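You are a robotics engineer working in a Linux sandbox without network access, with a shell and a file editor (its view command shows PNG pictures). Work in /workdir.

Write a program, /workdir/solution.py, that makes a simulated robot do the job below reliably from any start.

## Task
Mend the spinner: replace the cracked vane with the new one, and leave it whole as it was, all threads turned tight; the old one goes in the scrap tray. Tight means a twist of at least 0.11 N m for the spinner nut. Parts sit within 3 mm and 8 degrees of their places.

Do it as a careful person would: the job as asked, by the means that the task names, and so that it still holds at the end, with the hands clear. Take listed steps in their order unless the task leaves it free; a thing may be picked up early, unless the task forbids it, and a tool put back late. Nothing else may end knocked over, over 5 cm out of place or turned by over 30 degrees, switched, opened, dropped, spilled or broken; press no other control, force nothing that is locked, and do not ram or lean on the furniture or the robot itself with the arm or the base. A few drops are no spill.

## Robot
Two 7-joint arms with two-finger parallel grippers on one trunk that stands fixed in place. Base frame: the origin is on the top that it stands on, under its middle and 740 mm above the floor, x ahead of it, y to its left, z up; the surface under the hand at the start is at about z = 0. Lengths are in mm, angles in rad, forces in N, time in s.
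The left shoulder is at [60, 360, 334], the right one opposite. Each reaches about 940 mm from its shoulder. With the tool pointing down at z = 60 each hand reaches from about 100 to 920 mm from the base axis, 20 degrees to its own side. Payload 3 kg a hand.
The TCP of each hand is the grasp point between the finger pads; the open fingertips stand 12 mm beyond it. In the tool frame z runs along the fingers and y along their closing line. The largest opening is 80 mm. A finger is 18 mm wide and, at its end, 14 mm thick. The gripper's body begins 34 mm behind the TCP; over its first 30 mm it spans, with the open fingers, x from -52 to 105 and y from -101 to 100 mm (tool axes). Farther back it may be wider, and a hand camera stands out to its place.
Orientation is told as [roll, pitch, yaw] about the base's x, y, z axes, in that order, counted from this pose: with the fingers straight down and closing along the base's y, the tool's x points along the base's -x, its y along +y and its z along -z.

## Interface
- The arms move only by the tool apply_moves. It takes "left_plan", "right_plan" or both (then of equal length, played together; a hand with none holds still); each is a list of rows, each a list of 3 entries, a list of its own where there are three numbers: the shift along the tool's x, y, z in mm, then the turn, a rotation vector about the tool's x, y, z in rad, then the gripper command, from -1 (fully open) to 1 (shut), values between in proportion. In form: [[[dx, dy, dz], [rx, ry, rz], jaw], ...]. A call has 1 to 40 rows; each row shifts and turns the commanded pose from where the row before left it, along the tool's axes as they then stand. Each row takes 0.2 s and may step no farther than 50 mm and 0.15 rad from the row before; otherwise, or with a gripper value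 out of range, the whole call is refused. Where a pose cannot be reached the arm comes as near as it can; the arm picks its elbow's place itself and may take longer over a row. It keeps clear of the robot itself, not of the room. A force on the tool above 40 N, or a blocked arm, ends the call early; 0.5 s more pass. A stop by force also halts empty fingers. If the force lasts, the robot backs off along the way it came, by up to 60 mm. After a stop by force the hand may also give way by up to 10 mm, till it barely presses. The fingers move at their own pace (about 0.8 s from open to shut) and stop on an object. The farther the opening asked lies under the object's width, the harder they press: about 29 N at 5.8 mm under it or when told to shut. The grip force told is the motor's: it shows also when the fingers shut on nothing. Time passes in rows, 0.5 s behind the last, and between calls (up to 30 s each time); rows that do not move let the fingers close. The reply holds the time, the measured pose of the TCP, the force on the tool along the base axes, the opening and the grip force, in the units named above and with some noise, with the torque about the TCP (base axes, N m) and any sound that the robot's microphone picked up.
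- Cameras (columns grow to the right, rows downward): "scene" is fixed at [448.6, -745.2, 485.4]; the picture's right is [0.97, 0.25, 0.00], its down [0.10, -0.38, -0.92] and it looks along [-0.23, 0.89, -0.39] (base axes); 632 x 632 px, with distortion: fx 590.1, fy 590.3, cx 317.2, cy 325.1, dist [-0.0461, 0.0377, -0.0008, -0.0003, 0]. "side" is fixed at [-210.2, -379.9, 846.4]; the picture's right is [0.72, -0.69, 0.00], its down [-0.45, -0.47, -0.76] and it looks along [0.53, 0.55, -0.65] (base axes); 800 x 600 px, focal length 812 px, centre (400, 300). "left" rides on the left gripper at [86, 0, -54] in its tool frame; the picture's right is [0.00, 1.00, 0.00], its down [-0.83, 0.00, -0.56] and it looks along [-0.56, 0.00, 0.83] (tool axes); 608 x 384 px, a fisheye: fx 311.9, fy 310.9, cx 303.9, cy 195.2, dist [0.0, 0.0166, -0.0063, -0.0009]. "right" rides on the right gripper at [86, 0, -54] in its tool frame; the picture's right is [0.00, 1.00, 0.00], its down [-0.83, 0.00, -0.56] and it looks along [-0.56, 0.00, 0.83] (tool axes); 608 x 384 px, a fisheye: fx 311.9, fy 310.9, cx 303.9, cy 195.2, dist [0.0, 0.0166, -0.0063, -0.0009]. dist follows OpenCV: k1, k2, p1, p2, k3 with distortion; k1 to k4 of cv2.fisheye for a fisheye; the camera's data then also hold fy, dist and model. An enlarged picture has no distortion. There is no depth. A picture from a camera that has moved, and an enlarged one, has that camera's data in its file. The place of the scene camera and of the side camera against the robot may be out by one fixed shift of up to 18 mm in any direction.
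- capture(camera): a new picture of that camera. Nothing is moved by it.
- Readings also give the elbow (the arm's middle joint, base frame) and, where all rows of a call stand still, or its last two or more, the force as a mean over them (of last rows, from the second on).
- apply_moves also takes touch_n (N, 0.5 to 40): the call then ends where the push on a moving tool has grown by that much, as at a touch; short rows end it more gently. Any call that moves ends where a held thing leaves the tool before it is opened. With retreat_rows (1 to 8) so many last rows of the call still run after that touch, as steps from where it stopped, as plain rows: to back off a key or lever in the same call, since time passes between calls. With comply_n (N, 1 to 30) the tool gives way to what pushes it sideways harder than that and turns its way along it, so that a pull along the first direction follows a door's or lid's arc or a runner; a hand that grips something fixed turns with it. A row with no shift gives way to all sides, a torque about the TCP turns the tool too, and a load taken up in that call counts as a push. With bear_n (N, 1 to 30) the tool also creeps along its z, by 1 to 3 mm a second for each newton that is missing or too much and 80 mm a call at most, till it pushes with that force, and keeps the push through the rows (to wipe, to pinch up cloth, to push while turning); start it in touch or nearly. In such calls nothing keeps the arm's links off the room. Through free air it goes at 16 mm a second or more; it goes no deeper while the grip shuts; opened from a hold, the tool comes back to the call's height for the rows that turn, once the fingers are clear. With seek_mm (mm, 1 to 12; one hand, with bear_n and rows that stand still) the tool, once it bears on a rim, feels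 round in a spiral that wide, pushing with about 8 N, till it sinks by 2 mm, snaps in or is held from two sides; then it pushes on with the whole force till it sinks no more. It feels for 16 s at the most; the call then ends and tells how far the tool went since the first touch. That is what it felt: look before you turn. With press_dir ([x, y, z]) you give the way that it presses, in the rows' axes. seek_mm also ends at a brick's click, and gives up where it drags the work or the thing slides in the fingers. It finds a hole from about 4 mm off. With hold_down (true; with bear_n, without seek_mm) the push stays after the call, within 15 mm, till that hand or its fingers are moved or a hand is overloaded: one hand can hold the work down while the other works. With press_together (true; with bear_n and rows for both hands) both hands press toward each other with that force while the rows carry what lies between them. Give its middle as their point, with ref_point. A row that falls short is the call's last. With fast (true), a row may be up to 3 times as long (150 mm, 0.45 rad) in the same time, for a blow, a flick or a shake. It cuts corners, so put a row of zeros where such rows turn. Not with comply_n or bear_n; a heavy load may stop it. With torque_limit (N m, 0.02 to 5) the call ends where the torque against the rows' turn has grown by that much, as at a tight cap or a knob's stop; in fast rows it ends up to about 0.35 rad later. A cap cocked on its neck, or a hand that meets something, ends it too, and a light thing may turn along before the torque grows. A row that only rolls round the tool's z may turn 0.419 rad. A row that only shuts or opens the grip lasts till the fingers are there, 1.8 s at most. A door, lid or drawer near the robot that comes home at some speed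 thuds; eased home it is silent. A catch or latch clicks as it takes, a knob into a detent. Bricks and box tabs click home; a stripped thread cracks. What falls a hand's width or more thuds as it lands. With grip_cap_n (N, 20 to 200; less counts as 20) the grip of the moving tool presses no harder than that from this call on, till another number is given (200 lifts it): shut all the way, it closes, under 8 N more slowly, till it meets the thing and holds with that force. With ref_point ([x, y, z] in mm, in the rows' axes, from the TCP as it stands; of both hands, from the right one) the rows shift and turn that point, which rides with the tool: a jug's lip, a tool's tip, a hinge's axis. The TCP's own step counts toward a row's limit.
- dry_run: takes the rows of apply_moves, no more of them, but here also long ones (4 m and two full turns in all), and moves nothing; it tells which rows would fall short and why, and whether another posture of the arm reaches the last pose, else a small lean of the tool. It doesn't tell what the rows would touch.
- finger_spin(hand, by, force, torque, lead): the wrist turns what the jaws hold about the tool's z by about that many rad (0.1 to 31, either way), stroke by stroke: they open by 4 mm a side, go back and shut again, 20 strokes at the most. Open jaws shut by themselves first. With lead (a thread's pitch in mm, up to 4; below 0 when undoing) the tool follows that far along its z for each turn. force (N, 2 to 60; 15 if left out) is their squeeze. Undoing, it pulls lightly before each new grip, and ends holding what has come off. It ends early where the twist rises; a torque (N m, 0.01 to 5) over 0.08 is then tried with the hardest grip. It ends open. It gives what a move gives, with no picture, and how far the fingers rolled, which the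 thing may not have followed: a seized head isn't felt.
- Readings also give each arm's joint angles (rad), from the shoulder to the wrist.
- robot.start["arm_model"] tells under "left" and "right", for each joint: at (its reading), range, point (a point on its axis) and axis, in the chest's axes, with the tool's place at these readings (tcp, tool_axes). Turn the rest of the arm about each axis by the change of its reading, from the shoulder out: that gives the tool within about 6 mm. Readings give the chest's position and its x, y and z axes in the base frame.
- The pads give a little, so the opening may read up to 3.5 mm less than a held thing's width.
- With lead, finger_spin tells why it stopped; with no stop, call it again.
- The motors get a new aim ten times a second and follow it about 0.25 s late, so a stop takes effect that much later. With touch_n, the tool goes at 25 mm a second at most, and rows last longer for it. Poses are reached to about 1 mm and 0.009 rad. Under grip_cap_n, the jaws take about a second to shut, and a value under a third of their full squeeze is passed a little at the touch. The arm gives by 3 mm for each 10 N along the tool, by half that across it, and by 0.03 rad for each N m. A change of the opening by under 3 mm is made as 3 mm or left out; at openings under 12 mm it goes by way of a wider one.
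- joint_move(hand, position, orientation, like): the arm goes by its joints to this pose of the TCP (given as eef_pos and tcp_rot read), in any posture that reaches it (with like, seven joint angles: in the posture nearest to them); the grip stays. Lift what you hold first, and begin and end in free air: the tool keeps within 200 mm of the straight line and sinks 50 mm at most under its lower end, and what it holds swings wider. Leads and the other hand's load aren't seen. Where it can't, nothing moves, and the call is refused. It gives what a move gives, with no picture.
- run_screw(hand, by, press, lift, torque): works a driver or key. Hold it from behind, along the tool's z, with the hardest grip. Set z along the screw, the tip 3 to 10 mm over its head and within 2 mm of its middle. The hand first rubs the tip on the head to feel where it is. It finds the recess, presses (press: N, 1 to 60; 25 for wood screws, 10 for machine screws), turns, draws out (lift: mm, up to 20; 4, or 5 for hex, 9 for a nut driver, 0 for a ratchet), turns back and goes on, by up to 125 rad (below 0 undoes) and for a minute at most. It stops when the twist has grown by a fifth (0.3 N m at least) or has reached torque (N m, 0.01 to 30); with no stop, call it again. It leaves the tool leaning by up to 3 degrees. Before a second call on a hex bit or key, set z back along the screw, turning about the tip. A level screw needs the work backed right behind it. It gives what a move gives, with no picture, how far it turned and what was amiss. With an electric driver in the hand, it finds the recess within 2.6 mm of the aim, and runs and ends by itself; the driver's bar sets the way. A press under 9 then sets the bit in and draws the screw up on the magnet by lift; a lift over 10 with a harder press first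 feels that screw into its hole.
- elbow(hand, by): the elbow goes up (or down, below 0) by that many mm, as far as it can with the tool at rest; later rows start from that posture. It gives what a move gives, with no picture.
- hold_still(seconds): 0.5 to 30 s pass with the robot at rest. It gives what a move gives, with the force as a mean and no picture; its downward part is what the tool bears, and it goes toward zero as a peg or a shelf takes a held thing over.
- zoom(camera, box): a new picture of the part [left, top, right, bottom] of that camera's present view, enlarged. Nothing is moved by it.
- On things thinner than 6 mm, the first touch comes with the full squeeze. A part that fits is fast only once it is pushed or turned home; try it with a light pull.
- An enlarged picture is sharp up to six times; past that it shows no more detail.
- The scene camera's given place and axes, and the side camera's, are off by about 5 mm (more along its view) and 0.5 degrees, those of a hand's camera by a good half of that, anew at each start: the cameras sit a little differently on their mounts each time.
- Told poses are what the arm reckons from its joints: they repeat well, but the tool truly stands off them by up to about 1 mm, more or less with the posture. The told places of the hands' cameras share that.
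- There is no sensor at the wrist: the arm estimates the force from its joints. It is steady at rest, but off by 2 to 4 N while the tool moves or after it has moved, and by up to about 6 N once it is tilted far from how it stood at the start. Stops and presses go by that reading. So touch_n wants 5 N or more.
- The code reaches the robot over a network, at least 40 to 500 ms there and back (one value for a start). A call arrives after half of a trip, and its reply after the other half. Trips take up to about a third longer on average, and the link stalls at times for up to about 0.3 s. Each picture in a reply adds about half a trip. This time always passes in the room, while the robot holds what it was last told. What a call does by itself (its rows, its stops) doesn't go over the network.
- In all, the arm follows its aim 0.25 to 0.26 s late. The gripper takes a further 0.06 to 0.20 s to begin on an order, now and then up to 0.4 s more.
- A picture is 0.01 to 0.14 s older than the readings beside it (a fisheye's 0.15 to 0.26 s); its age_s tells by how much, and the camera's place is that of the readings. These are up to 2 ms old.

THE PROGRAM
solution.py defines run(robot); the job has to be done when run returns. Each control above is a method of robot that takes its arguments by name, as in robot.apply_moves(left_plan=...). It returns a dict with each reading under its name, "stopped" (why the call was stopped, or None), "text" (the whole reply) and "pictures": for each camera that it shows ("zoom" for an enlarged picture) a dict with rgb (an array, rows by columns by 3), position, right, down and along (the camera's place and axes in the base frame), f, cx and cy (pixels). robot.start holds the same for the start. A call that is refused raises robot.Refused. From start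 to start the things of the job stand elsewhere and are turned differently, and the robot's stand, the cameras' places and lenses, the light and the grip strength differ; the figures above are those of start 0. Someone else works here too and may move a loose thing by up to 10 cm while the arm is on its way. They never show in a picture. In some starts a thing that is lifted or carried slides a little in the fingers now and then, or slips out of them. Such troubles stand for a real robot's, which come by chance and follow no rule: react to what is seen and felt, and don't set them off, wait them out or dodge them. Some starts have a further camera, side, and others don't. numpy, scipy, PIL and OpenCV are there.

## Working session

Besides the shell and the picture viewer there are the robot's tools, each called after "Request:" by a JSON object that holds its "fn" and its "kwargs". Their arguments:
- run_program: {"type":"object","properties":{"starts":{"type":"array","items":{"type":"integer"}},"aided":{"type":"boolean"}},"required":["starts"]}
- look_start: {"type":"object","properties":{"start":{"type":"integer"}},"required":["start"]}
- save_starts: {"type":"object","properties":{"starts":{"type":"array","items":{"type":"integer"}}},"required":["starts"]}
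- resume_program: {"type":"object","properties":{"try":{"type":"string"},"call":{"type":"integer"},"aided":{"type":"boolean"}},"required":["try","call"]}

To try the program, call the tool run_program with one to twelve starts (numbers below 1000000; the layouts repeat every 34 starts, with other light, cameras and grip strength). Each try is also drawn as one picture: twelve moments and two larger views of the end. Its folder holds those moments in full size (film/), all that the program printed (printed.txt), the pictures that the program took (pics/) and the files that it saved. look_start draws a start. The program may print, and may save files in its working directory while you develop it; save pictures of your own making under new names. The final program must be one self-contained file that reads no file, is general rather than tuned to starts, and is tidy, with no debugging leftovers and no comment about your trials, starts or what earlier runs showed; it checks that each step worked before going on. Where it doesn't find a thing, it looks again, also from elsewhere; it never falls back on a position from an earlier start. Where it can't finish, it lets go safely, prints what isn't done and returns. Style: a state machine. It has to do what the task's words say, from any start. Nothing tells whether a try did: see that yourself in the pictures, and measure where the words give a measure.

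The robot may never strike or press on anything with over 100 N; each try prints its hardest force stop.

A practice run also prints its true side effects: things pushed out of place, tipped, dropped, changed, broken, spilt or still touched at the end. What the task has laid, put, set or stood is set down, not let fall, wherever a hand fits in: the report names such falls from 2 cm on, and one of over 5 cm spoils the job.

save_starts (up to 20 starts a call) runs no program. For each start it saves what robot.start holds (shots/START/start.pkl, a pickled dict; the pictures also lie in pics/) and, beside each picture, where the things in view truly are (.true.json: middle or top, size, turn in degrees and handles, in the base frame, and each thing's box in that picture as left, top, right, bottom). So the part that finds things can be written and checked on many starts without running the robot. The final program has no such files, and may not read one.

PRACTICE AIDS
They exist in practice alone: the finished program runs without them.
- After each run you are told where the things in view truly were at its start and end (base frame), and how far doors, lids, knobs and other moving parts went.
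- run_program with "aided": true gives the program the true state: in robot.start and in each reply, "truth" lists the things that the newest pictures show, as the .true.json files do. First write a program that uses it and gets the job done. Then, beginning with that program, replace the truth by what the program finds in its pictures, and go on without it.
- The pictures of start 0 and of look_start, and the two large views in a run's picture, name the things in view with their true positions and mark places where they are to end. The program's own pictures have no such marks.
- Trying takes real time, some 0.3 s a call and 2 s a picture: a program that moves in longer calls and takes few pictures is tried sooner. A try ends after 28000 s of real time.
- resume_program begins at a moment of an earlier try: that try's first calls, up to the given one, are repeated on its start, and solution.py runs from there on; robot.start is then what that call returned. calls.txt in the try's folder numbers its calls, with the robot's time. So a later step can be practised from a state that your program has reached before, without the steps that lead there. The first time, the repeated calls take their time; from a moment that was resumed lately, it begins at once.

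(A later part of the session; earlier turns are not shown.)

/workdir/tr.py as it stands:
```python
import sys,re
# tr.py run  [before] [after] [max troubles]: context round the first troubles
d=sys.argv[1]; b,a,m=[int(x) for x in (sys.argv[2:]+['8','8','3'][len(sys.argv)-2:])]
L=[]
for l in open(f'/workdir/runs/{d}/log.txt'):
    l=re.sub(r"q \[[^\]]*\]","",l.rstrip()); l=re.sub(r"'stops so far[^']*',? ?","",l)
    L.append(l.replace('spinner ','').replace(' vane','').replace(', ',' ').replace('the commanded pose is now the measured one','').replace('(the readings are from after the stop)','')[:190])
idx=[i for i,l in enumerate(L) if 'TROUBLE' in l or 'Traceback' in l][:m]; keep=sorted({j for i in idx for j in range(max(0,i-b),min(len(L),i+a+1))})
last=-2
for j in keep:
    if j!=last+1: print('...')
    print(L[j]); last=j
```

Request:
{"fn": "run_program", "kwargs": {"starts": [12,13,14,15,16,17,18,19,20,21,22,23], "aided": true}}

```text
start 12: the program ran to its end; ended at 695 s after 395 calls; force stops 0; side effects: none; picture: runs/016_start12/film.png
truly, at the start (base frame, mm): spinner foot middle [126.0, 30.0, 108.0], turned -86.0 degrees; red vane middle [126.0, 30.0, 62.0], turned -86.0 degrees; vane spacer middle [126.0, 30.0, 89.0], turned -86.0 degrees; new vane middle [313.0, 315.0, 29.0], turned -88.0 degrees; vane spacer middle [126.0, 30.0, 143.0], turned -86.0 degrees; green vane middle [126.0, 30.0, 170.0], turned -86.0 degrees; thrust washer middle [126.0, 30.0, 194.0], turned -86.0 degrees; spinner nut middle [126.0, 30.0, 208.0], turned -86.0 degrees; cracked vane middle [126.0, 30.0, 116.0], turned -86.0 degrees; scrap top [315.0, -165.0, 4.0], turned -103.0 degrees; spinner leaflet middle [570.0, 59.0, 133.0], turned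 -88.0 degrees
truly, at the end (base frame, mm): spinner foot middle [124.0, 28.0, 108.0], turned -87.0 degrees; red vane middle [124.0, 28.0, 62.0], turned -87.0 degrees; vane spacer middle [124.0, 28.0, 89.0], turned -87.0 degrees; new vane middle [124.0, 28.0, 116.0], turned -87.0 degrees; vane spacer middle [124.0, 28.0, 143.0], turned -77.0 degrees; green vane middle [124.0, 28.0, 170.0], turned -87.0 degrees; thrust washer middle [124.0, 28.0, 194.0], turned -123.0 degrees; spinner nut middle [124.0, 28.0, 208.0], turned -14.0 degrees; cracked vane middle [319.0, -162.0, 24.0], turned -73.0 degrees; scrap top [315.0, -165.0, 4.0], turned -103.0 degrees; vane board middle [313.0, 315.0, 12.0], turned -88.0 degrees
set_down: the nut slipped out of the fingers
fit: the green vane slipped out of the fingers
grasp: stopped in row 3 (right hand): the arm was blocked (forearm on something outside); the commanded pose is now the measured one
grasp: stopped in row 2 (right hand): the arm was blocked; the commanded pose is now the measured one
grasp: stopped in row 2 (right hand): the arm was blocked (forearm on something outside); the commanded pose is now the measured one
grasp: stopped in row 2 (right hand): the arm was blocked (forearm on something outside); the commanded pose is now the measured one
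grasp: stopped in row 5 (right hand): the arm was blocked (forearm on something outside); the commanded pose is now the measured one
grasp: stopped in row 4 (right hand): the arm was blocked (forearm on something outside); the commanded pose is now the measured one
grasp: stopped in row 4 (right hand): the arm was blocked (forearm on something outside); the commanded pose is now the measured one
grasp: stopped in row 5 (left hand): the arm was blocked (forearm on something outside); the commanded pose is now the measured one
grasp: stopped in row 5 (left hand): the arm was blocked (forearm on something outside); the commanded pose is now the measured one
grasp: stopped in row 5 (left hand): the arm was blocked (forearm on something outside); the commanded pose is now the measured one
fit: the nut slipped out of the fingers
grasp: stopped in row 3 (right hand): the arm was blocked (forearm on something outside); the commanded pose is now the measured one
The spinner is mended.

start 13: the program ran to its end; ended at 461 s after 328 calls; force stops 1, the hardest at 40 N; side effects: sp cracked was dropped, not set down; picture: runs/016_start13/film.png
truly, at the start (base frame, mm): spinner foot middle [221.0, 78.0, 108.0], turned -89.0 degrees; red vane middle [221.0, 78.0, 62.0], turned -89.0 degrees; vane spacer middle [221.0, 78.0, 89.0], turned -89.0 degrees; new vane middle [315.0, 310.0, 29.0], turned -89.0 degrees; vane spacer middle [221.0, 78.0, 143.0], turned -89.0 degrees; green vane middle [221.0, 78.0, 170.0], turned -89.0 degrees; thrust washer middle [221.0, 78.0, 194.0], turned -89.0 degrees; spinner nut middle [221.0, 78.0, 208.0], turned -89.0 degrees; cracked vane middle [221.0, 78.0, 116.0], turned -89.0 degrees; scrap top [342.0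, -164.0, 4.0], turned -91.0 degrees; spinner leaflet middle [565.0, 48.0, 133.0], turned -89.0 degrees; vane board middle [314.0, 310.0, 12.0], turned -89.0 degrees
truly, at the end (base frame, mm): spinner foot middle [221.0, 78.0, 108.0], turned -90.0 degrees; red vane middle [221.0, 78.0, 62.0], turned -89.0 degrees; vane spacer middle [221.0, 78.0, 89.0], turned -89.0 degrees; new vane middle [346.0, -167.0, 24.0], turned 129.0 degrees; vane spacer middle [426.0, 375.0, 16.0], turned -19.0 degrees; green vane middle [334.0, 219.0, 19.0], turned -53.0 degrees; thrust washer middle [326.0, 148.0, 5.0], turned -138.0 degrees; spinner nut middle [300.0, 24.0, 7.0], turned -4.0 degrees; cracked vane middle [295.0, -99.0, 24.0], turned -96.0 degrees; scrap top [342.0, -164.0, 4.0], turned -91.0 degrees; vane board middle [314.0, 310.0, 12.0], turned -89.0 degrees
set_down: the nut met something on its way down
set_down: stopped in row 23 (right hand): the force on the tool passed its limit at 40 N (the readings are from after the stop); the commanded pose is now the measured one
set_down: stopped in row 20 (right hand): the arm was blocked (forearm on something outside); the commanded pose is now the measured one
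set_down: the washer slipped out of the fingers
set_down: the green vane slipped out of the fingers
scrap: the cracked vane slipped out of the fingers
approach: no hand can get at the cracked vane
approach: no hand can get at the cracked vane
approach: no hand can get at the cracked vane
approach: no hand can get at the cracked vane
approach: no hand can get at the cracked vane
approach: no hand can get at the new vane
approach: no hand can get at the new vane
approach: no hand can get at the new vane
approach: no hand can get at the new vane
grasp: the fingers did not close on the new vane
The new vane is nowhere to be seen.
Not done: the new vane is not in its place; the spacer is not in its place; the green vane is not in its place; the washer is not in its place; the nut is not screwed tight

start 14: the program ran to its end; ended at 442 s after 223 calls; force stops 0; side effects: none; picture: runs/016_start14/film.png
truly, at the start (base frame, mm): spinner foot middle [254.0, 28.0, 108.0], turned -115.0 degrees; red vane middle [254.0, 28.0, 62.0], turned -115.0 degrees; vane spacer middle [254.0, 28.0, 89.0], turned -115.0 degrees; new vane middle [342.0, 345.0, 29.0], turned -98.0 degrees; vane spacer middle [254.0, 28.0, 143.0], turned -115.0 degrees; green vane middle [254.0, 28.0, 170.0], turned -115.0 degrees; thrust washer middle [254.0, 28.0, 194.0], turned -115.0 degrees; spinner nut middle [254.0, 28.0, 208.0], turned -115.0 degrees; cracked vane middle [254.0, 28.0, 116.0], turned -115.0 degrees; scrap top [307.0, -190.0, 4.0], turned -86.0 degrees; spinner leaflet middle [549.0, 48.0, 133.0], turned -98.0 degrees
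truly, at the end (base frame, mm): spinner foot middle [254.0, 28.0, 108.0], turned -115.0 degrees; red vane middle [254.0, 28.0, 62.0], turned -115.0 degrees; vane spacer middle [254.0, 28.0, 89.0], turned -115.0 degrees; new vane middle [327.0, 159.0, 51.0], turned -101.0 degrees; vane spacer middle [425.0, 400.0, 16.0], turned -52.0 degrees; green vane middle [328.0, 162.0, 20.0], turned -70.0 degrees; thrust washer middle [500.0, -301.0, 5.0], turned 157.0 degrees; spinner nut middle [225.0, 175.0, 7.0], turned 1.0 degrees; cracked vane middle [309.0, -187.0, 24.0], turned -58.0 degrees; scrap top [307.0, -190.0, 4.0], turned -86.0 degrees; vane board middle [342.0, 346.0, 12.0], turned -98.0 degrees
fit: the new vane slipped out of the fingers
approach: no hand can get at the new vane
grasp: the fingers did not close on the new vane
The new vane is nowhere to be seen.
Not done: the new vane is not in its place; the spacer is not in its place; the green vane is not in its place; the washer is not in its place; the nut is not screwed tight

start 15: the program ran to its end; ended at 333 s after 203 calls; force stops 0; side effects: sp cracked was dropped, not set down; picture: runs/016_start15/film.png
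truly, at the start (base frame, mm): spinner foot middle [345.0, 107.0, 108.0], turned -53.0 degrees; red vane middle [345.0, 107.0, 62.0], turned -53.0 degrees; vane spacer middle [345.0, 107.0, 89.0], turned -53.0 degrees; new vane middle [306.0, 338.0, 29.0], turned -88.0 degrees; vane spacer middle [345.0, 107.0, 143.0], turned -53.0 degrees; green vane middle [345.0, 107.0, 170.0], turned -53.0 degrees; thrust washer middle [345.0, 107.0, 194.0], turned -53.0 degrees; spinner nut middle [345.0, 107.0, 208.0], turned -53.0 degrees; cracked vane middle [345.0, 107.0, 116.0], turned -53.0 degrees; scrap top [342.0, -209.0, 4.0], turned -87.0 degrees; spinner leaflet middle [561.0, 80.0, 133.0], turned -88.0 degrees; scrap tray middle [342.0, -209.0, 15.0], turned -87.0 degrees; vane board middle [306.0, 339.0, 12.0], turned -88.0 degrees
truly, at the end (base frame, mm): spinner foot middle [345.0, 108.0, 108.0], turned -51.0 degrees; red vane middle [345.0, 108.0, 62.0], turned -51.0 degrees; vane spacer middle [345.0, 108.0, 89.0], turned -51.0 degrees; new vane middle [306.0, 338.0, 29.0], turned -88.0 degrees; vane spacer middle [376.0, 400.0, 16.0], turned -1.0 degrees; green vane middle [200.0, -25.0, 20.0], turned -90.0 degrees; thrust washer middle [299.0, -25.0, 5.0], turned -52.0 degrees; spinner nut middle [251.0, 50.0, 7.0], turned -29.0 degrees; cracked vane middle [292.0, -146.0, 23.0], turned -45.0 degrees; scrap top [342.0, -209.0, 4.0], turned -87.0 degrees; vane board middle [306.0, 339.0, 12.0], turned -88.0 degrees; scrap tray middle [342.0, -209.0, 15.0], turned -87.0 degrees
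scrap: the cracked vane slipped out of the fingers
approach: no hand can get at the cracked vane
approach: no hand can get at the cracked vane
approach: no hand can get at the cracked vane
approach: no hand can get at the cracked vane
approach: no hand can get at the cracked vane
approach: no hand can get at the cracked vane
approach: no hand can get at the cracked vane
approach: no hand can get at the cracked vane
approach: no hand can get at the cracked vane
grasp: the fingers did not close on the cracked vane
The cracked vane is nowhere to be seen.
Not done: the cracked vane is not in the scrap tray; the new vane is not in its place; the spacer is not in its place; the green vane is not in its place; the washer is not in its place; the nut is not screwed tight

start 16: the program ran to its end; ended at 421 s after 289 calls; force stops 0; side effects: none; picture: runs/016_start16/film.png
truly, at the start (base frame, mm): spinner foot middle [242.0, 113.0, 108.0], turned -84.0 degrees; red vane middle [242.0, 113.0, 62.0], turned -84.0 degrees; vane spacer middle [242.0, 113.0, 89.0], turned -84.0 degrees; new vane middle [314.0, 311.0, 29.0], turned -87.0 degrees; vane spacer middle [242.0, 113.0, 143.0], turned -84.0 degrees; green vane middle [242.0, 113.0, 170.0], turned -84.0 degrees; thrust washer middle [242.0, 113.0, 194.0], turned -84.0 degrees; spinner nut middle [242.0, 113.0, 208.0], turned -84.0 degrees; cracked vane middle [242.0, 113.0, 116.0], turned -84.0 degrees; scrap top [323.0, -211.0, 4.0], turned -75.0 degrees; spinner leaflet middle [572.0, 57.0, 133.0], turned -87.0 degrees
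truly, at the end (base frame, mm): spinner foot middle [242.0, 113.0, 108.0], turned -84.0 degrees; red vane middle [242.0, 113.0, 62.0], turned -84.0 degrees; vane spacer middle [242.0, 113.0, 89.0], turned -84.0 degrees; new vane middle [242.0, 113.0, 116.0], turned -85.0 degrees; green vane middle [427.0, 400.0, 29.0], turned -40.0 degrees; thrust washer middle [326.0, 49.0, 5.0], turned -54.0 degrees; spinner nut middle [300.0, -26.0, 7.0], turned -25.0 degrees; cracked vane middle [327.0, -210.0, 24.0], turned -37.0 degrees; scrap top [323.0, -211.0, 4.0], turned -75.0 degrees; vane board middle [314.0, 312.0, 12.0], turned -87.0 degrees; scrap tray middle [323.0, -211.0, 15.0], turned -75.0 degrees
fit: the spacer slipped out of the fingers
set_down: the spacer slipped out of the fingers
approach: no hand can get at the spacer
approach: no hand can get at the spacer
grasp: the fingers did not close on the spacer
The spacer is nowhere to be seen.
Not done: the spacer is not in its place; the green vane is not in its place; the washer is not in its place; the nut is not screwed tight

start 17: the program ran to its end; ended at 604 s after 349 calls; force stops 0; side effects: none; picture: runs/016_start17/film.png
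truly, at the start (base frame, mm): spinner foot middle [353.0, 11.0, 108.0], turned -48.0 degrees; red vane middle [353.0, 11.0, 62.0], turned -48.0 degrees; vane spacer middle [353.0, 11.0, 89.0], turned -48.0 degrees; new vane middle [309.0, 268.0, 29.0], turned -87.0 degrees; vane spacer middle [353.0, 11.0, 143.0], turned -48.0 degrees; green vane middle [353.0, 11.0, 170.0], turned -48.0 degrees; thrust washer middle [353.0, 11.0, 194.0], turned -48.0 degrees; spinner nut middle [353.0, 11.0, 208.0], turned -48.0 degrees; cracked vane middle [353.0, 11.0, 116.0], turned -48.0 degrees; scrap top [306.0, -220.0, 4.0], turned -95.0 degrees; spinner leaflet middle [567.0, 13.0, 133.0], turned -88.0 degrees; scrap tray middle [306.0, -220.0, 15.0], turned -95.0 degrees
truly, at the end (base frame, mm): spinner foot middle [353.0, 11.0, 108.0], turned -48.0 degrees; red vane middle [353.0, 11.0, 62.0], turned -48.0 degrees; vane spacer middle [353.0, 11.0, 89.0], turned -48.0 degrees; new vane middle [354.0, 11.0, 116.0], turned -48.0 degrees; vane spacer middle [354.0, 11.0, 143.0], turned -37.0 degrees; green vane middle [354.0, 11.0, 170.0], turned -48.0 degrees; thrust washer middle [325.0, -4.0, 21.0], turned -120.0 degrees; spinner nut middle [251.0, 124.0, 7.0], turned 25.0 degrees; cracked vane middle [310.0, -218.0, 24.0], turned -45.0 degrees; scrap top [306.0, -220.0, 4.0], turned -95.0 degrees; vane board middle [309.0, 268.0, 12.0], turned -87.0 degrees; scrap tray middle [306.0, -220.0, 15.0], turned -95.0 degrees
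set_down: the washer slipped out of the fingers
set_down: the washer slipped out of the fingers
approach: no hand can get at the washer
approach: no hand can get at the washer
approach: no hand can get at the washer
approach: no hand can get at the washer
approach: no hand can get at the washer
grasp: the fingers did not close on the washer
The washer is nowhere to be seen.
Not done: the washer is not in its place; the nut is not screwed tight

start 18: the program ran to its end; ended at 505 s after 278 calls; force stops 0; side effects: sp cracked was dropped, not set down; pressed on wallx+ with the arm or base; picture: runs/016_start18/film.png
truly, at the start (base frame, mm): spinner foot middle [202.0, 34.0, 108.0], turned -51.0 degrees; red vane middle [202.0, 34.0, 62.0], turned -51.0 degrees; vane spacer middle [202.0, 34.0, 89.0], turned -51.0 degrees; new vane middle [299.0, 332.0, 29.0], turned -90.0 degrees; vane spacer middle [202.0, 34.0, 143.0], turned -51.0 degrees; green vane middle [202.0, 34.0, 170.0], turned -51.0 degrees; thrust washer middle [202.0, 34.0, 194.0], turned -51.0 degrees; spinner nut middle [202.0, 34.0, 208.0], turned -51.0 degrees; cracked vane middle [202.0, 34.0, 116.0], turned -51.0 degrees; scrap top [322.0, -193.0, 4.0], turned -97.0 degrees; spinner leaflet middle [545.0, 66.0, 133.0], turned -90.0 degrees; scrap tray middle [322.0, -193.0, 15.0], turned -97.0 degrees
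truly, at the end (base frame, mm): spinner foot middle [202.0, 34.0, 108.0], turned -50.0 degrees; red vane middle [202.0, 33.0, 62.0], turned -50.0 degrees; vane spacer middle [202.0, 33.0, 89.0], turned -50.0 degrees; new vane middle [299.0, 332.0, 29.0], turned -90.0 degrees; vane spacer middle [402.0, 399.0, 16.0], turned 21.0 degrees; green vane middle [300.0, 50.0, 20.0], turned -61.0 degrees; thrust washer middle [525.0, -301.0, 5.0], turned -110.0 degrees; spinner nut middle [250.0, 152.0, 7.0], turned 14.0 degrees; cracked vane middle [214.0, -133.0, 19.0], turned -49.0 degrees; scrap top [322.0, -193.0, 4.0], turned -97.0 degrees; vane board middle [299.0, 332.0, 12.0], turned -90.0 degrees; spinner leaflet middle [545.0, 66.0, 133.0], turned -90.0 degrees
 stopped in row 17 (left hand): the arm was blocked (forearm on something outside); the commanded pose is now the measured one
approach: stopped in row 2 (left hand): the arm was blocked (forearm on something outside); the commanded pose is now the measured one
approach: stopped in row 2 (left hand): the arm was blocked (forearm on something outside); the commanded pose is now the measured one
approach: stopped in row 3 (left hand): the arm was blocked (forearm on something outside); the commanded pose is now the measured one
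approach: stopped in row 2 (left hand): the arm was blocked (forearm on something outside); the commanded pose is now the measured one
approach: stopped in row 3 (left hand): the arm was blocked (forearm on something outside); the commanded pose is now the measured one
approach: stopped in row 3 (left hand): the arm was blocked (forearm on something outside); the commanded pose is now the measured one
approach: stopped in row 4 (left hand): the arm was blocked (forearm on something outside); the commanded pose is now the measured one
approach: stopped in row 17 (left hand): the arm was blocked (forearm on something outside); the commanded pose is now the measured one
approach: stopped in row 2 (left hand): the arm was blocked (forearm on something outside); the commanded pose is now the measured one
approach: stopped in row 2 (left hand): the arm was blocked (forearm on something outside); the commanded pose is now the measured one
approach: stopped in row 2 (left hand): the arm was blocked (forearm on something outside); the commanded pose is now the measured one
approach: stopped in row 2 (left hand): the arm was blocked (forearm on something outside); the commanded pose is now the measured one
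approach: stopped in row 2 (left hand): the arm was blocked (forearm on something outside); the commanded pose is now the measured one
approach: stopped in row 3 (left hand): the arm was blocked (forearm on something outside); the commanded pose is now the measured one
approach: stopped in row 3 (left hand): the arm was blocked (forearm on something outside); the commanded pose is now the measured one
rest: stopped in row 3 (left hand): the arm was blocked (forearm on something outside); the commanded pose is now the measured one
Not done: the cracked vane is not in the scrap tray; the new vane is not in its place; the spacer is not in its place; the green vane is not in its place; the washer is not in its place; the nut is not screwed tight

start 19: the program ran to its end; ended at 585 s after 347 calls; force stops 0; side effects: none; picture: runs/016_start19/film.png
truly, at the start (base frame, mm): spinner foot middle [310.0, -6.0, 108.0], turned -83.0 degrees; red vane middle [310.0, -6.0, 62.0], turned -83.0 degrees; vane spacer middle [310.0, -6.0, 89.0], turned -83.0 degrees; new vane middle [315.0, 278.0, 29.0], turned -89.0 degrees; vane spacer middle [310.0, -6.0, 143.0], turned -83.0 degrees; green vane middle [310.0, -6.0, 170.0], turned -83.0 degrees; thrust washer middle [310.0, -6.0, 194.0], turned -83.0 degrees; spinner nut middle [310.0, -6.0, 208.0], turned -83.0 degrees; cracked vane middle [310.0, -6.0, 116.0], turned -83.0 degrees; scrap top [347.0, -235.0, 4.0], turned -94.0 degrees; spinner leaflet middle [563.0, 14.0, 133.0], turned -90.0 degrees; vane board middle [315.0, 278.0, 12.0], turned -90.0 degrees; scrap tray middle [347.0, -235.0, 15.0], turned -94.0 degrees
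truly, at the end (base frame, mm): spinner foot middle [308.0, -5.0, 108.0], turned -89.0 degrees; red vane middle [308.0, -5.0, 62.0], turned -89.0 degrees; vane spacer middle [308.0, -5.0, 89.0], turned -89.0 degrees; new vane middle [309.0, -5.0, 116.0], turned -89.0 degrees; vane spacer middle [308.0, -5.0, 143.0], turned -112.0 degrees; green vane middle [309.0, -5.0, 170.0], turned -89.0 degrees; thrust washer middle [309.0, -5.0, 194.0], turned -89.0 degrees; spinner nut middle [308.0, -5.0, 208.0], turned -8.0 degrees; cracked vane middle [349.0, -234.0, 24.0], turned -48.0 degrees; scrap top [347.0, -235.0, 4.0], turned -94.0 degrees; vane board middle [315.0, 278.0, 12.0], turned -90.0 degrees; scrap tray middle [347.0, -235.0, 15.0], turned -94.0 degrees
set_down: the spacer slipped out of the fingers
fit: the new vane did not slide down the rod
fit: the spacer slipped out of the fingers
fit: the nut slipped out of the fingers
fit: the nut did not slide down the rod
fit: the nut did not slide down the rod
fit: the nut did not slide down the rod
The spinner is mended.

start 20: the program crashed; ended at 664 s after 1006 calls; force stops 0; side effects: sp green is still touched; picture: runs/016_start20/film.png
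truly, at the start (base frame, mm): spinner foot middle [329.0, 115.0, 108.0], turned -53.0 degrees; red vane middle [329.0, 115.0, 62.0], turned -53.0 degrees; vane spacer middle [329.0, 115.0, 89.0], turned -53.0 degrees; new vane middle [341.0, 396.0, 29.0], turned -97.0 degrees; vane spacer middle [329.0, 115.0, 143.0], turned -53.0 degrees; green vane middle [329.0, 115.0, 170.0], turned -53.0 degrees; thrust washer middle [329.0, 115.0, 194.0], turned -53.0 degrees; spinner nut middle [329.0, 115.0, 208.0], turned -53.0 degrees; cracked vane middle [329.0, 115.0, 116.0], turned -53.0 degrees; scrap top [314.0, -170.0, 4.0], turned -76.0 degrees; vane board middle [341.0, 396.0, 12.0], turned -97.0 degrees; spinner leaflet middle [552.0, 101.0, 133.0], turned -97.0 degrees
truly, at the end (base frame, mm): spinner foot middle [329.0, 114.0, 108.0], turned -167.0 degrees; red vane middle [329.0, 114.0, 62.0], turned 177.0 degrees; vane spacer middle [329.0, 114.0, 89.0], turned 177.0 degrees; new vane middle [329.0, 113.0, 116.0], turned 178.0 degrees; vane spacer middle [329.0, 113.0, 143.0], turned 179.0 degrees; green vane middle [344.0, 293.0, 45.0], turned -151.0 degrees; thrust washer middle [525.0, -300.0, 5.0], turned 59.0 degrees; spinner nut middle [249.0, 49.0, 7.0], turned 169.0 degrees; cracked vane middle [318.0, -168.0, 24.0], turned 152.0 degrees; scrap top [314.0, -170.0, 4.0], turned -76.0 degrees; vane board middle [341.0, 396.0, 12.0], turned -97.0 degrees; spinner leaflet middle [552.0, 101.0, 133.0], turned -97.0 degrees
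set_down: the nut slipped out of the fingers
set_down: the green vane slipped out of the fingers
set_down: the green vane slipped out of the fingers
park: there is no room to put the green vane down
park: there is no room to put the green vane down
park: there is no room to put the green vane down
park: there is no room to put the green vane down
park: there is no room to put the green vane down
park: there is no room to put the green vane down
park: there is no room to put the green vane down
park: there is no room to put the green vane down
park: there is no room to put the green vane down
park: there is no room to put the green vane down
park: there is no room to put the green vane down
park: there is no room to put the green vane down
park: there is no room to put the green vane down
park: there is no room to put the green vane down
park: there is no room to put the green vane down
park: there is no room to put the green vane down
park: there is no room to put the green vane down
park: there is no room to put the green vane down
Traceback (most recent call last):
  File "solution.py", line 1488, in run
    try: EXPERIMENT(spy) if 'EXPERIMENT' in globals() else Job(spy).run()
         ~~~~~~~~~~^^^^^
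  File "solution.py", line 1504, in EXPERIMENT
    spy.hook = hook; job.run()
                     ~~~~~~~^^
  File "solution.py", line 1019, in run
    self.finish()
    ~~~~~~~~~~~^^
  File "solution.py", line 1480, in new
    try: return old(j)
                ~~~^^^
  File "solution.py", line 1307, in finish
    step()
    ~~~~^^
  File "solution.py", line 1480, in new
    try: return old(j)
                ~~~^^^
  File "solution.py", line 1194, in set_down
    scene, hand, part, pose = self.scene, self.hand, self.part, self.option.pose
                                                                ^^^^^^^^^^^^^^^^
AttributeError: 'NoneType' object has no attribute 'pose'

start 21: the program ran to its end; ended at 474 s after 270 calls; force stops 0; side effects: none; picture: runs/016_start21/film.png
truly, at the start (base frame, mm): spinner foot middle [184.0, 100.0, 108.0], turned -55.0 degrees; red vane middle [184.0, 100.0, 62.0], turned -55.0 degrees; vane spacer middle [184.0, 100.0, 89.0], turned -55.0 degrees; new vane middle [331.0, 354.0, 29.0], turned -94.0 degrees; vane spacer middle [184.0, 100.0, 143.0], turned -55.0 degrees; green vane middle [184.0, 100.0, 170.0], turned -55.0 degrees; thrust washer middle [184.0, 100.0, 194.0], turned -55.0 degrees; spinner nut middle [184.0, 100.0, 208.0], turned -55.0 degrees; cracked vane middle [184.0, 100.0, 116.0], turned -55.0 degrees; scrap top [329.0, -182.0, 4.0], turned -80.0 degrees; spinner leaflet middle [556.0, 70.0, 133.0], turned -95.0 degrees; vane board middle [331.0, 354.0, 12.0], turned -94.0 degrees
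truly, at the end (base frame, mm): spinner foot middle [184.0, 100.0, 108.0], turned -54.0 degrees; red vane middle [184.0, 100.0, 62.0], turned -54.0 degrees; vane spacer middle [183.0, 101.0, 89.0], turned -55.0 degrees; new vane middle [184.0, 100.0, 116.0], turned 125.0 degrees; vane spacer middle [184.0, 100.0, 143.0], turned -54.0 degrees; green vane middle [266.0, 105.0, 11.0], turned -48.0 degrees; thrust washer middle [300.0, -1.0, 5.0], turned -55.0 degrees; spinner nut middle [274.0, 148.0, 7.0], turned 66.0 degrees; cracked vane middle [332.0, -179.0, 24.0], turned -33.0 degrees; scrap top [329.0, -182.0, 4.0], turned -80.0 degrees; vane board middle [331.0, 354.0, 12.0], turned -94.0 degrees
set_down: the nut slipped out of the fingers
fit: the green vane slipped out of the fingers
approach: no hand can get at the green vane
approach: no hand can get at the green vane
approach: no hand can get at the green vane
approach: no hand can get at the green vane
approach: no hand can get at the green vane
approach: no hand can get at the green vane
grasp: the fingers did not close on the green vane
The green vane is nowhere to be seen.
Not done: the green vane is not in its place; the washer is not in its place; the nut is not screwed tight

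start 22: the program ran to its end; ended at 691 s after 431 calls; force stops 0; side effects: none; picture: runs/016_start22/film.png
truly, at the start (base frame, mm): spinner foot middle [206.0, 109.0, 108.0], turned -118.0 degrees; red vane middle [206.0, 109.0, 62.0], turned -118.0 degrees; vane spacer middle [206.0, 109.0, 89.0], turned -118.0 degrees; new vane middle [336.0, 344.0, 29.0], turned -95.0 degrees; vane spacer middle [206.0, 109.0, 143.0], turned -118.0 degrees; green vane middle [206.0, 109.0, 170.0], turned -118.0 degrees; thrust washer middle [206.0, 109.0, 194.0], turned -118.0 degrees; spinner nut middle [206.0, 109.0, 208.0], turned -118.0 degrees; cracked vane middle [206.0, 109.0, 116.0], turned -118.0 degrees; scrap top [290.0, -165.0, 4.0], turned -99.0 degrees; spinner leaflet middle [555.0, 57.0, 133.0], turned -96.0 degrees; vane board middle [335.0, 345.0, 12.0], turned -95.0 degrees
truly, at the end (base frame, mm): spinner foot middle [207.0, 110.0, 108.0], turned -121.0 degrees; red vane middle [207.0, 110.0, 62.0], turned -121.0 degrees; vane spacer middle [207.0, 110.0, 89.0], turned -121.0 degrees; new vane middle [207.0, 110.0, 116.0], turned -121.0 degrees; vane spacer middle [207.0, 110.0, 143.0], turned -121.0 degrees; green vane middle [207.0, 110.0, 170.0], turned -121.0 degrees; thrust washer middle [207.0, 110.0, 194.0], turned -122.0 degrees; spinner nut middle [207.0, 110.0, 208.0], turned -57.0 degrees; cracked vane middle [295.0, -164.0, 24.0], turned -49.0 degrees; scrap top [290.0, -165.0, 4.0], turned -99.0 degrees; vane board middle [335.0, 345.0, 12.0], turned -95.0 degrees
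scrap: the cracked vane slipped out of the fingers
grasp: stopped in row 5 (left hand): the force on the tool changed by as much as was asked; the commanded pose now lies on the row's line, as far along as the tool got
fit: the green vane slipped out of the fingers
fit: the green vane slipped out of the fingers
approach: stopped in row 25 (right hand): the arm was blocked; the commanded pose is now the measured one
approach: stopped in row 3 (right hand): the arm was blocked (forearm on something outside); the commanded pose is now the measured one
approach: stopped in row 25 (right hand): the arm was blocked; the commanded pose is now the measured one
The spinner is mended.

start 23: the program ran to its end; ended at 709 s after 364 calls; force stops 0; side effects: none; picture: runs/016_start23/film.png
truly, at the start (base frame, mm): spinner foot middle [185.0, 23.0, 108.0], turned -116.0 degrees; red vane middle [185.0, 23.0, 62.0], turned -116.0 degrees; vane spacer middle [185.0, 23.0, 89.0], turned -116.0 degrees; new vane middle [306.0, 352.0, 29.0], turned -87.0 degrees; vane spacer middle [185.0, 23.0, 143.0], turned -116.0 degrees; green vane middle [185.0, 23.0, 170.0], turned -116.0 degrees; thrust washer middle [185.0, 23.0, 194.0], turned -116.0 degrees; spinner nut middle [185.0, 23.0, 208.0], turned -116.0 degrees; cracked vane middle [185.0, 23.0, 116.0], turned -116.0 degrees; scrap top [349.0, -216.0, 4.0], turned -101.0 degrees; spinner leaflet middle [563.0, 97.0, 133.0], turned -88.0 degrees
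truly, at the end (base frame, mm): spinner foot middle [185.0, 23.0, 108.0], turned -116.0 degrees; red vane middle [185.0, 23.0, 62.0], turned -117.0 degrees; vane spacer middle [185.0, 23.0, 89.0], turned -117.0 degrees; new vane middle [186.0, 24.0, 116.0], turned -117.0 degrees; vane spacer middle [185.0, 23.0, 143.0], turned -144.0 degrees; green vane middle [185.0, 23.0, 170.0], turned -118.0 degrees; thrust washer middle [185.0, 23.0, 194.0], turned -180.0 degrees; spinner nut middle [185.0, 23.0, 208.0], turned -2.0 degrees; cracked vane middle [354.0, -214.0, 24.0], turned -85.0 degrees; scrap top [349.0, -216.0, 4.0], turned -101.0 degrees; vane board middle [306.0, 352.0, 12.0], turned -87.0 degrees; scrap tray middle [349.0, -216.0, 15.0], turned -101.0 degrees
set_down: the washer met something on its way down
set_down: the washer met something on its way down
set_down: the washer met something on its way down
set_down: the washer met something on its way down
set_down: the washer slipped out of the fingers
set_down: the spacer slipped out of the fingers
fit: the green vane slipped out of the fingers
grasp: stopped in row 5 (right hand): the arm was blocked (forearm on something outside); the commanded pose is now the measured one
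grasp: stopped in row 5 (right hand): the arm was blocked (forearm on something outside); the commanded pose is now the measured one
grasp: stopped in row 5 (right hand): the arm was blocked (forearm on something outside); the commanded pose is now the measured one
grasp: stopped in row 2 (right hand): the arm was blocked (forearm on something outside); the commanded pose is now the measured one
grasp: stopped in row 2 (right hand): the arm was blocked (forearm on something outside); the commanded pose is now the measured one
grasp: stopped in row 3 (right hand): the arm was blocked (forearm on something outside); the commanded pose is now the measured one
lift: the nut slipped out of the fingers
The spinner is mended.
```

```bash
cd /workdir; python3 tr.py 016_start12 6 3 4 | cut -c1-170 | tail -32; echo ======; python3 tr.py 016_start13 7 2 3 | cut -c1-170
```

```text
      >> green [302 25 65 -70 0]
   plan ('right' 0.6 [[126 31 191 36 45]])
== fit green
INJECT slip green 2 of 12
#178 305.5 r [302.7 26.4 222.6] [0.002 0.78 0.871] F [0.5 -1.5 4.7] M -0.21 o 29.8 
      >> green [301 25 20 -70 0]
!! TROUBLE the green slipped out of the fingers
== recover green
#179 306.6 r [302.7 26.5 222.4] [0.002 0.782 0.871] F [0.3 -1.6 4.7] M -0.21 o 36.0 
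#180 307.4 r [302.7 26.5 222.4] [0.002 0.782 0.871] F [0.3 -1.6 4.7] M -0.21 o 36.0 
...
#218 355.2 r [275.9 150.4 64.5] [0.005 -0.21 1.395] F [0.0 0.3 0.4] M -0.09 o 41.9 
#219 358.9 r [217.6 141.0 63.3] [-0.005 -0.002 1.395] F [-0.4 -1.4 1.7] M -0.05 o 41.9 
   @220 locate washer [218.1 140.0 1.0] y-105.7 t0.8 ERR [-0.9 0.0 0.5] score 0.58 sh [0.33 0.33 0.65]
== grasp washer
#221 360.6 r [218.2 140.7 63.0] [0.004 0.0 1.393] F [-0.4 -1.4 1.3] M -0.18 o 41.9 
#222 362.1 r [218.1 145.2 54.2] [0.0 -0.012 1.395] F [-0.7 -2.0 1.3] M -0.01 o 41.9  ['the right forearm leant on something up to 42 N' 'hardest press of base trunk or ar
!! TROUBLE stopped in row 3 (right hand): the arm was blocked (forearm on something outside); 
== recover washer
#223 362.9 r [218.2 145.2 54.2] [0.0 -0.012 1.395] F [-0.8 -2.1 1.4] M 0.0 o 41.9  ['hardest press of base trunk or arm so far: 40 N' ]
#224 364.2 r [217.8 144.4 100.2] [0.0 -0.012 1.393] F [-0.1 -1.5 2.2] M -0.14 o 41.9  ['hardest press of base trunk or arm so far: 40 N' ]
...
#226 365.3 r [217.7 144.5 100.0] [0.0 -0.012 1.395] F [-0.2 -1.6 2.2] M -0.13 o 41.9  ['hardest press of base trunk or arm so far: 40 N' ]
#227 371.0 r [218.5 140.4 63.1] [0.002 0.002 2.966] F [-0.2 -1.2 0.4] M -0.08 o 41.9  ['hardest press of base trunk or arm so far: 40 N' ]
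   @228 locate washer [218.0 139.3 0.6] y-105.7 t0.4 ERR [-1.0 -0.7 0.1] score 0.71 sh [0.38 0.29 0.8]
== grasp washer
#229 372.7 r [217.7 139.6 63.7] [0.0 0.003 2.966] F [-0.3 -1.7 1.2] M 0.12 o 41.9  ['hardest press of base trunk or arm so far: 40 N' ]
#230 374.1 r [217.6 142.4 55.2] [-0.007 0.004 2.965] F [-1.3 -2.1 1.7] M 0.01 o 41.9  ['the right forearm leant on something up to 28 N' 'hardest press of base trunk or a
!! TROUBLE stopped in row 2 (right hand): the arm was blocked; 
== recover washer
#231 374.9 r [217.7 142.3 55.2] [-0.007 0.004 2.965] F [-1.4 -2.0 1.7] M 0.01 o 41.9  ['hardest press of base trunk or arm so far: 40 N' ]
#232 376.2 r [217.1 142.2 100.1] [0.0 0.007 2.965] F [0.7 -2.7 1.4] M -0.04 o 41.9  ['hardest press of base trunk or arm so far: 40 N' ]
======
...
== set_down nut
#34 90.9 r [324.9 75.3 48.4] [-0.004 0.002 2.787] F [-2.2 1.2 -1.8] M -0.13 o 24.3 
      >> nut [325 75 41 16 0]
   @35 inspect nut True [324.7 75.2 34.8] y30.2 t0.3 ERR [-0.3 0.2 0.8] hold [-0.2 0.2 13.6] sh [0.94]
#36 93.5 r [323.3 75.3 42.8] [-0.002 0.002 2.796] F [0.1 1.1 -1.7] M -0.03 o 24.3  ['the right forearm leant on something up to 63 N' 'hardest press of base trunk or arm 
      >> thrust washer [221 79 194 -87 0]; nut [323 75 36 16 0]
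   lower False
!! TROUBLE the nut met something on its way down
== recover nut
== lift nut
...
      >> thrust washer [220 78 236 -85 0]
== park washer
      >> thrust washer [220 78 236 -85 1]
   plan ('right' 1.8 [[300 150 13 200 0]])
== set_down washer
#58 124.6 r [300.9 151.8 59.7] [-0.007 0.005 -2.796] F [0.5 0.2 -4.3] M 0.02 o 27.0  ['the right forearm leant on something up to 57 N' 'hardest press of base trunk or ar
      >> thrust washer [300 152 51 2 1]
!! TROUBLE stopped in row 23 (right hand): the force on the tool passed its limit at 40 N ; 
== recover washer
== lift washer
== park washer
      >> thrust washer [299 151 50 3 0]
   plan ('right' 1.8 [[325 125 13 160 0]])
== set_down washer
#60 129.5 r [324.9 126.6 59.7] [0.009 -0.002 2.798] F [0.7 0.7 -2.1] M -0.09 o 27.0  ['the right forearm leant on something up to 31 N' 'hardest press of base trunk or ar
      >> thrust washer [324 127 51 -37 1]
!! TROUBLE stopped in row 20 (right hand): the arm was blocked (forearm on something outside); 
== recover washer
== lift washer
```

```bash
cd /workdir; for s in 12 13 18 22 23; do echo == $s; grep -h "blocked\|40 N" runs/016_start$s/log.txt | grep "^#" | sed 's/\[.stopped.*blocked//; s/; the comm.*//; s/F \[[^]]*\] M [^ ]*//' | cut -c1-170 | head -12; done
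```

```text
== 12
#222 362.1 r [218.1, 145.2, 54.2] [0.0, -0.012, 1.395]  o 41.9 q [0.9, 0.5, 0.4, 2.3, -0.4, 0.4, 0.2] ['the right forearm leant on something, up to 42 N', 'hardest press 
#223 362.9 r [218.2, 145.2, 54.2] [0.0, -0.012, 1.395]  o 41.9 q [0.9, 0.5, 0.4, 2.3, -0.4, 0.4, 0.2] ['hardest press of base, trunk or arm so far: 40 N', 'stops so far: 
#224 364.2 r [217.8, 144.4, 100.2] [0.0, -0.012, 1.393]  o 41.9 q [0.8, 0.4, 0.4, 2.3, -0.3, 0.5, 0.1] ['hardest press of base, trunk or arm so far: 40 N', 'stops so far:
#226 365.3 r [217.7, 144.5, 100.0] [0.0, -0.012, 1.395]  o 41.9 q [0.8, 0.4, 0.4, 2.3, -0.3, 0.5, 0.1] ['hardest press of base, trunk or arm so far: 40 N', 'stops so far:
#227 371.0 r [218.5, 140.4, 63.1] [0.002, 0.002, 2.966]  o 41.9 q [0.8, 0.5, 0.4, 2.3, -0.4, 0.5, -1.4] ['hardest press of base, trunk or arm so far: 40 N', 'stops so far
#229 372.7 r [217.7, 139.6, 63.7] [0.0, 0.003, 2.966]  o 41.9 q [0.8, 0.5, 0.4, 2.3, -0.4, 0.5, -1.4] ['hardest press of base, trunk or arm so far: 40 N', 'stops so far: 
#230 374.1 r [217.6, 142.4, 55.2] [-0.007, 0.004, 2.965]  o 41.9 q [0.9, 0.5, 0.4, 2.3, -0.4, 0.4, -1.4] ['the right forearm leant on something, up to 28 N', 'hardest pre
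#231 374.9 r [217.7, 142.3, 55.2] [-0.007, 0.004, 2.965]  o 41.9 q [0.9, 0.5, 0.4, 2.3, -0.4, 0.4, -1.4] ['hardest press of base, trunk or arm so far: 40 N', 'stops so fa
#232 376.2 r [217.1, 142.2, 100.1] [0.0, 0.007, 2.965]  o 41.9 q [0.8, 0.4, 0.4, 2.3, -0.3, 0.5, -1.5] ['hardest press of base, trunk or arm so far: 40 N', 'stops so far:
#234 377.3 r [217.2, 142.1, 100.0] [0.0, 0.007, 2.965]  o 41.9 q [0.8, 0.4, 0.4, 2.3, -0.3, 0.5, -1.5] ['hardest press of base, trunk or arm so far: 40 N', 'stops so far:
#235 383.6 r [217.1, 139.3, 63.0] [-0.002, 0.002, 1.043]  o 41.9 q [0.8, 0.5, 0.4, 2.3, -0.4, 0.5, 0.5] ['hardest press of base, trunk or arm so far: 40 N', 'stops so far
#237 385.3 r [219.5, 140.5, 63.2] [-0.002, 0.002, 1.043]  o 41.9 q [0.8, 0.5, 0.4, 2.3, -0.4, 0.5, 0.5] ['hardest press of base, trunk or arm so far: 40 N', 'stops so far
== 13
#36 93.5 r [323.3, 75.3, 42.8] [-0.002, 0.002, 2.796]  o 24.3 q [0.9, 0.5, 0.1, 2.3, -0.2, 0.3, -1.6] ['the right forearm leant on something, up to 63 N', 'hardest press 
#58 124.6 r [300.9, 151.8, 59.7] [-0.007, 0.005, -2.796]  o 27.0 q [0.9, 0.5, 0.2, 2.1, -0.3, 0.5, -2.2] ['the right forearm leant on something, up to 57 N', 'hardest pre
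#60 129.5 r [324.9, 126.6, 59.7] [0.009, -0.002, 2.798]  o 27.0 q [0.8, 0.5, 0.2, 2.2, -0.2, 0.5, -1.6] ['the right forearm leant on something, up to 31 N', 'hardest pres
#62 135.5 r [324.3, 148.8, 151.7] [0.003, 0.002, 1.045]  o 34.9 q [0.9, 0.3, 0.2, 2.1, -0.1, 0.7, 0.1] ['the right forearm leant on something, up to 18 N', 'heard: thud',
#63 136.5 r [324.2, 148.8, 151.5] [0.003, 0.002, 1.045]  o 41.0 q [0.9, 0.3, 0.2, 2.1, -0.1, 0.7, 0.1] ['hardest press of base, trunk or arm so far: 46 N', 'stops so far:
#64 137.2 r [324.3, 148.8, 151.5] [0.003, 0.002, 1.045]  o 41.0 q [0.9, 0.3, 0.2, 2.1, -0.1, 0.7, 0.1] ['hardest press of base, trunk or arm so far: 46 N', 'stops so far:
#67 142.5 r [400.2, -399.5, 401.3] [-0.003, 0.525, 0.002]  o 41.0 q [0.3, -0.3, -0.3, 2.2, -0.1, 1.8, 0.0] ['hardest press of base, trunk or arm so far: 46 N', 'stops so 
#69 143.7 l [400.6, 400.0, 400.2] [0.002, 0.524, -0.002]  o 35.3 q [0.0, -0.3, -0.1, 2.2, -0.1, 1.8, -0.1] ['hardest press of base, trunk or arm so far: 46 N', 'stops so 
#70 146.6 l [245.8, 67.1, 272.0] [0.002, 0.787, -0.485]  o 35.3 q [0.4, -0.1, 0.4, 2.3, 0.3, 1.7, 0.3] ['hardest press of base, trunk or arm so far: 46 N', 'stops so far:
#73 148.5 l [221.9, 78.0, 272.4] [0.002, 0.785, -0.51]  o 35.3 q [0.4, -0.1, 0.4, 2.4, 0.3, 1.6, 0.2] ['hardest press of base, trunk or arm so far: 46 N', 'stops so far: 
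#74 149.2 l [223.3, 76.7, 272.2] [0.002, 0.787, -0.51]  o 35.3 q [0.4, -0.1, 0.4, 2.4, 0.3, 1.6, 0.2] ['hardest press of base, trunk or arm so far: 46 N', 'stops so far: 
#75 150.0 l [222.9, 77.0, 272.2] [0.002, 0.787, -0.51]  o 35.3 q [0.4, -0.1, 0.4, 2.4, 0.3, 1.6, 0.2] ['hardest press of base, trunk or arm so far: 46 N', 'stops so far: 
== 18
#53 126.3 r [301.9, 52.8, 47.8] [-0.009, 0.005, -3.14]  o 26.9 q [0.8, 0.4, 0.2, 2.4, -0.2, 0.3, -2.0] ['the right forearm leant on something, up to 39 N', 'hardest press
#58 134.1 r [302.6, 53.5, 48.8] [-0.005, 0.011, -2.794]  o 26.9 q [0.9, 0.4, 0.2, 2.4, -0.2, 0.3, -2.3] ['the right forearm leant on something, up to 47 N', 'hardest pres
#59 135.3 r [303.0, 53.0, 58.0] [0.002, 0.009, -2.796]  o 26.9 q [0.8, 0.4, 0.2, 2.5, -0.2, 0.3, -2.3] ['hardest press of base, trunk or arm so far: 40 N', 'stops so far:
#61 143.5 r [524.9, -301.0, 48.4] [0.002, -0.002, 1.052]  o 26.9 q [0.1, 0.4, 0.0, 2.5, -0.0, 0.3, -0.9] ['hardest press of base, trunk or arm so far: 40 N', 'stops so fa
#63 146.3 r [524.9, -300.7, 16.2] [0.002, -0.002, 1.052]  o 26.9 q [0.1, 0.5, 0.0, 2.5, -0.0, 0.2, -0.9] ['hardest press of base, trunk or arm so far: 40 N', 'stops so fa
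#64 147.5 r [524.9, -300.7, 13.9] [0.0, -0.002, 1.052]  o 26.9 q [0.1, 0.5, 0.0, 2.5, -0.0, 0.2, -0.9] ['hardest press of base, trunk or arm so far: 40 N', 'stops so far:
#65 148.8 r [524.9, -300.9, 12.5] [0.0, -0.002, 1.052]  o 41.8 q [0.1, 0.5, 0.0, 2.5, -0.0, 0.2, -0.9] ['hardest press of base, trunk or arm so far: 40 N', 'stops so far:
#66 150.2 r [524.8, -301.0, 62.7] [0.0, -0.002, 1.052]  o 41.8 q [0.1, 0.3, -0.0, 2.5, 0.0, 0.3, -0.9] ['hardest press of base, trunk or arm so far: 40 N', 'stops so far:
#69 152.7 r [524.8, -301.0, 62.6] [0.0, -0.002, 1.052]  o 35.8 q [0.1, 0.3, -0.0, 2.5, 0.0, 0.3, -0.9] ['hardest press of base, trunk or arm so far: 40 N', 'stops so far:
#70 157.5 r [220.2, 53.5, 273.3] [0.003, 0.785, 0.857]  o 35.8 q [0.6, 0.3, 0.6, 1.9, 0.1, 1.7, 0.3] ['hardest press of base, trunk or arm so far: 40 N', 'stops so far: 2
#73 160.4 r [204.3, 34.9, 273.6] [0.002, 0.78, 0.885]  o 35.8 q [0.6, 0.2, 0.6, 2.0, 0.1, 1.7, 0.3] ['hardest press of base, trunk or arm so far: 40 N', 'stops so far: 2'
#74 161.4 r [203.9, 35.1, 273.2] [0.0, 0.782, 0.885]  o 35.8 q [0.6, 0.2, 0.6, 2.0, 0.1, 1.7, 0.3] ['hardest press of base, trunk or arm so far: 40 N', 'stops so far: 2']
== 22
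#269 419.3 r [277.0, 270.2, 90.2] [-0.007, -0.435, 0.358]  o 35.1 q [0.7, 0.8, 0.7, 1.8, -1.3, 0.8, 1.8] ['the right forearm leant on something, up to 29 N', 'stops so fa
#274 422.9 r [279.9, 270.2, 101.0] [0.009, -0.442, 0.352]  o 35.1 q [0.6, 0.8, 0.7, 1.8, -1.3, 0.8, 1.8] ['the right forearm leant on something, up to 32 N', 'stops so fa
#282 437.5 r [277.3, 270.1, 91.1] [0.002, -0.434, 0.354]  o 35.1 q [0.7, 0.8, 0.7, 1.8, -1.3, 0.8, 1.8] ['the right forearm leant on something, up to 36 N', 'stops so far
== 23
#55 135.2 r [250.4, 179.7, 26.9] [-0.017, -0.007, 2.092]  o 26.7 q [0.9, 0.6, 0.3, 2.1, -0.5, 0.5, -0.5] ['the right forearm leant on something, up to 44 N', 'hardest pre
#60 145.4 r [276.4, 156.1, 30.4] [-0.003, -0.01, 1.402]  o 26.7 q [0.8, 0.6, 0.3, 2.1, -0.4, 0.4, 0.1] ['the right forearm leant on something, up to 45 N', 'hardest press
#65 155.0 r [250.1, 180.1, 26.7] [-0.007, -0.014, 1.745]  o 26.7 q [0.8, 0.7, 0.4, 2.1, -0.5, 0.5, -0.2] ['the right forearm leant on something, up to 45 N', 'hardest pre
#70 161.9 r [275.6, 156.1, 30.8] [-0.007, -0.007, 1.745]  o 26.7 q [0.8, 0.6, 0.4, 2.1, -0.5, 0.5, -0.2] ['the right forearm leant on something, up to 40 N', 'hardest pre
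#238 449.9 r [273.1, 163.4, 29.4] [-0.016, 0.009, -3.14]  o 42.0 q [0.9, 0.6, 0.2, 2.1, -0.3, 0.4, -1.7] ['the right forearm leant on something, up to 44 N', 'hardest pre
#246 462.8 r [273.9, 162.6, 29.2] [-0.012, 0.009, -2.794]  o 42.0 q [0.9, 0.6, 0.3, 2.1, -0.3, 0.4, -2.1] ['the right forearm leant on something, up to 45 N', 'hardest pr
#254 480.1 r [275.8, 162.6, 28.1] [0.012, -0.01, 0.349]  o 42.0 q [1.0, 0.6, 0.2, 2.1, -0.2, 0.4, 1.0] ['the right forearm leant on something, up to 45 N', 'hardest press
#285 527.4 r [301.9, 27.5, 50.3] [-0.002, -0.002, 2.276]  o 41.1 q [0.9, 0.3, 0.1, 2.5, -0.1, 0.3, -1.2] ['the right forearm leant on something, up to 18 N', 'hardest pre
#293 539.7 r [302.1, 26.5, 50.5] [0.0, 0.0, 2.62]  o 41.1 q [0.9, 0.3, 0.1, 2.5, -0.1, 0.3, -1.5] ['the right forearm leant on something, up to 23 N', 'hardest press of b
#302 552.9 r [303.6, 29.0, 52.8] [-0.011, 0.0, 2.967]  o 41.1 q [0.9, 0.3, 0.1, 2.5, -0.1, 0.3, -1.9] ['the right forearm leant on something, up to 38 N', 'hardest press 
```

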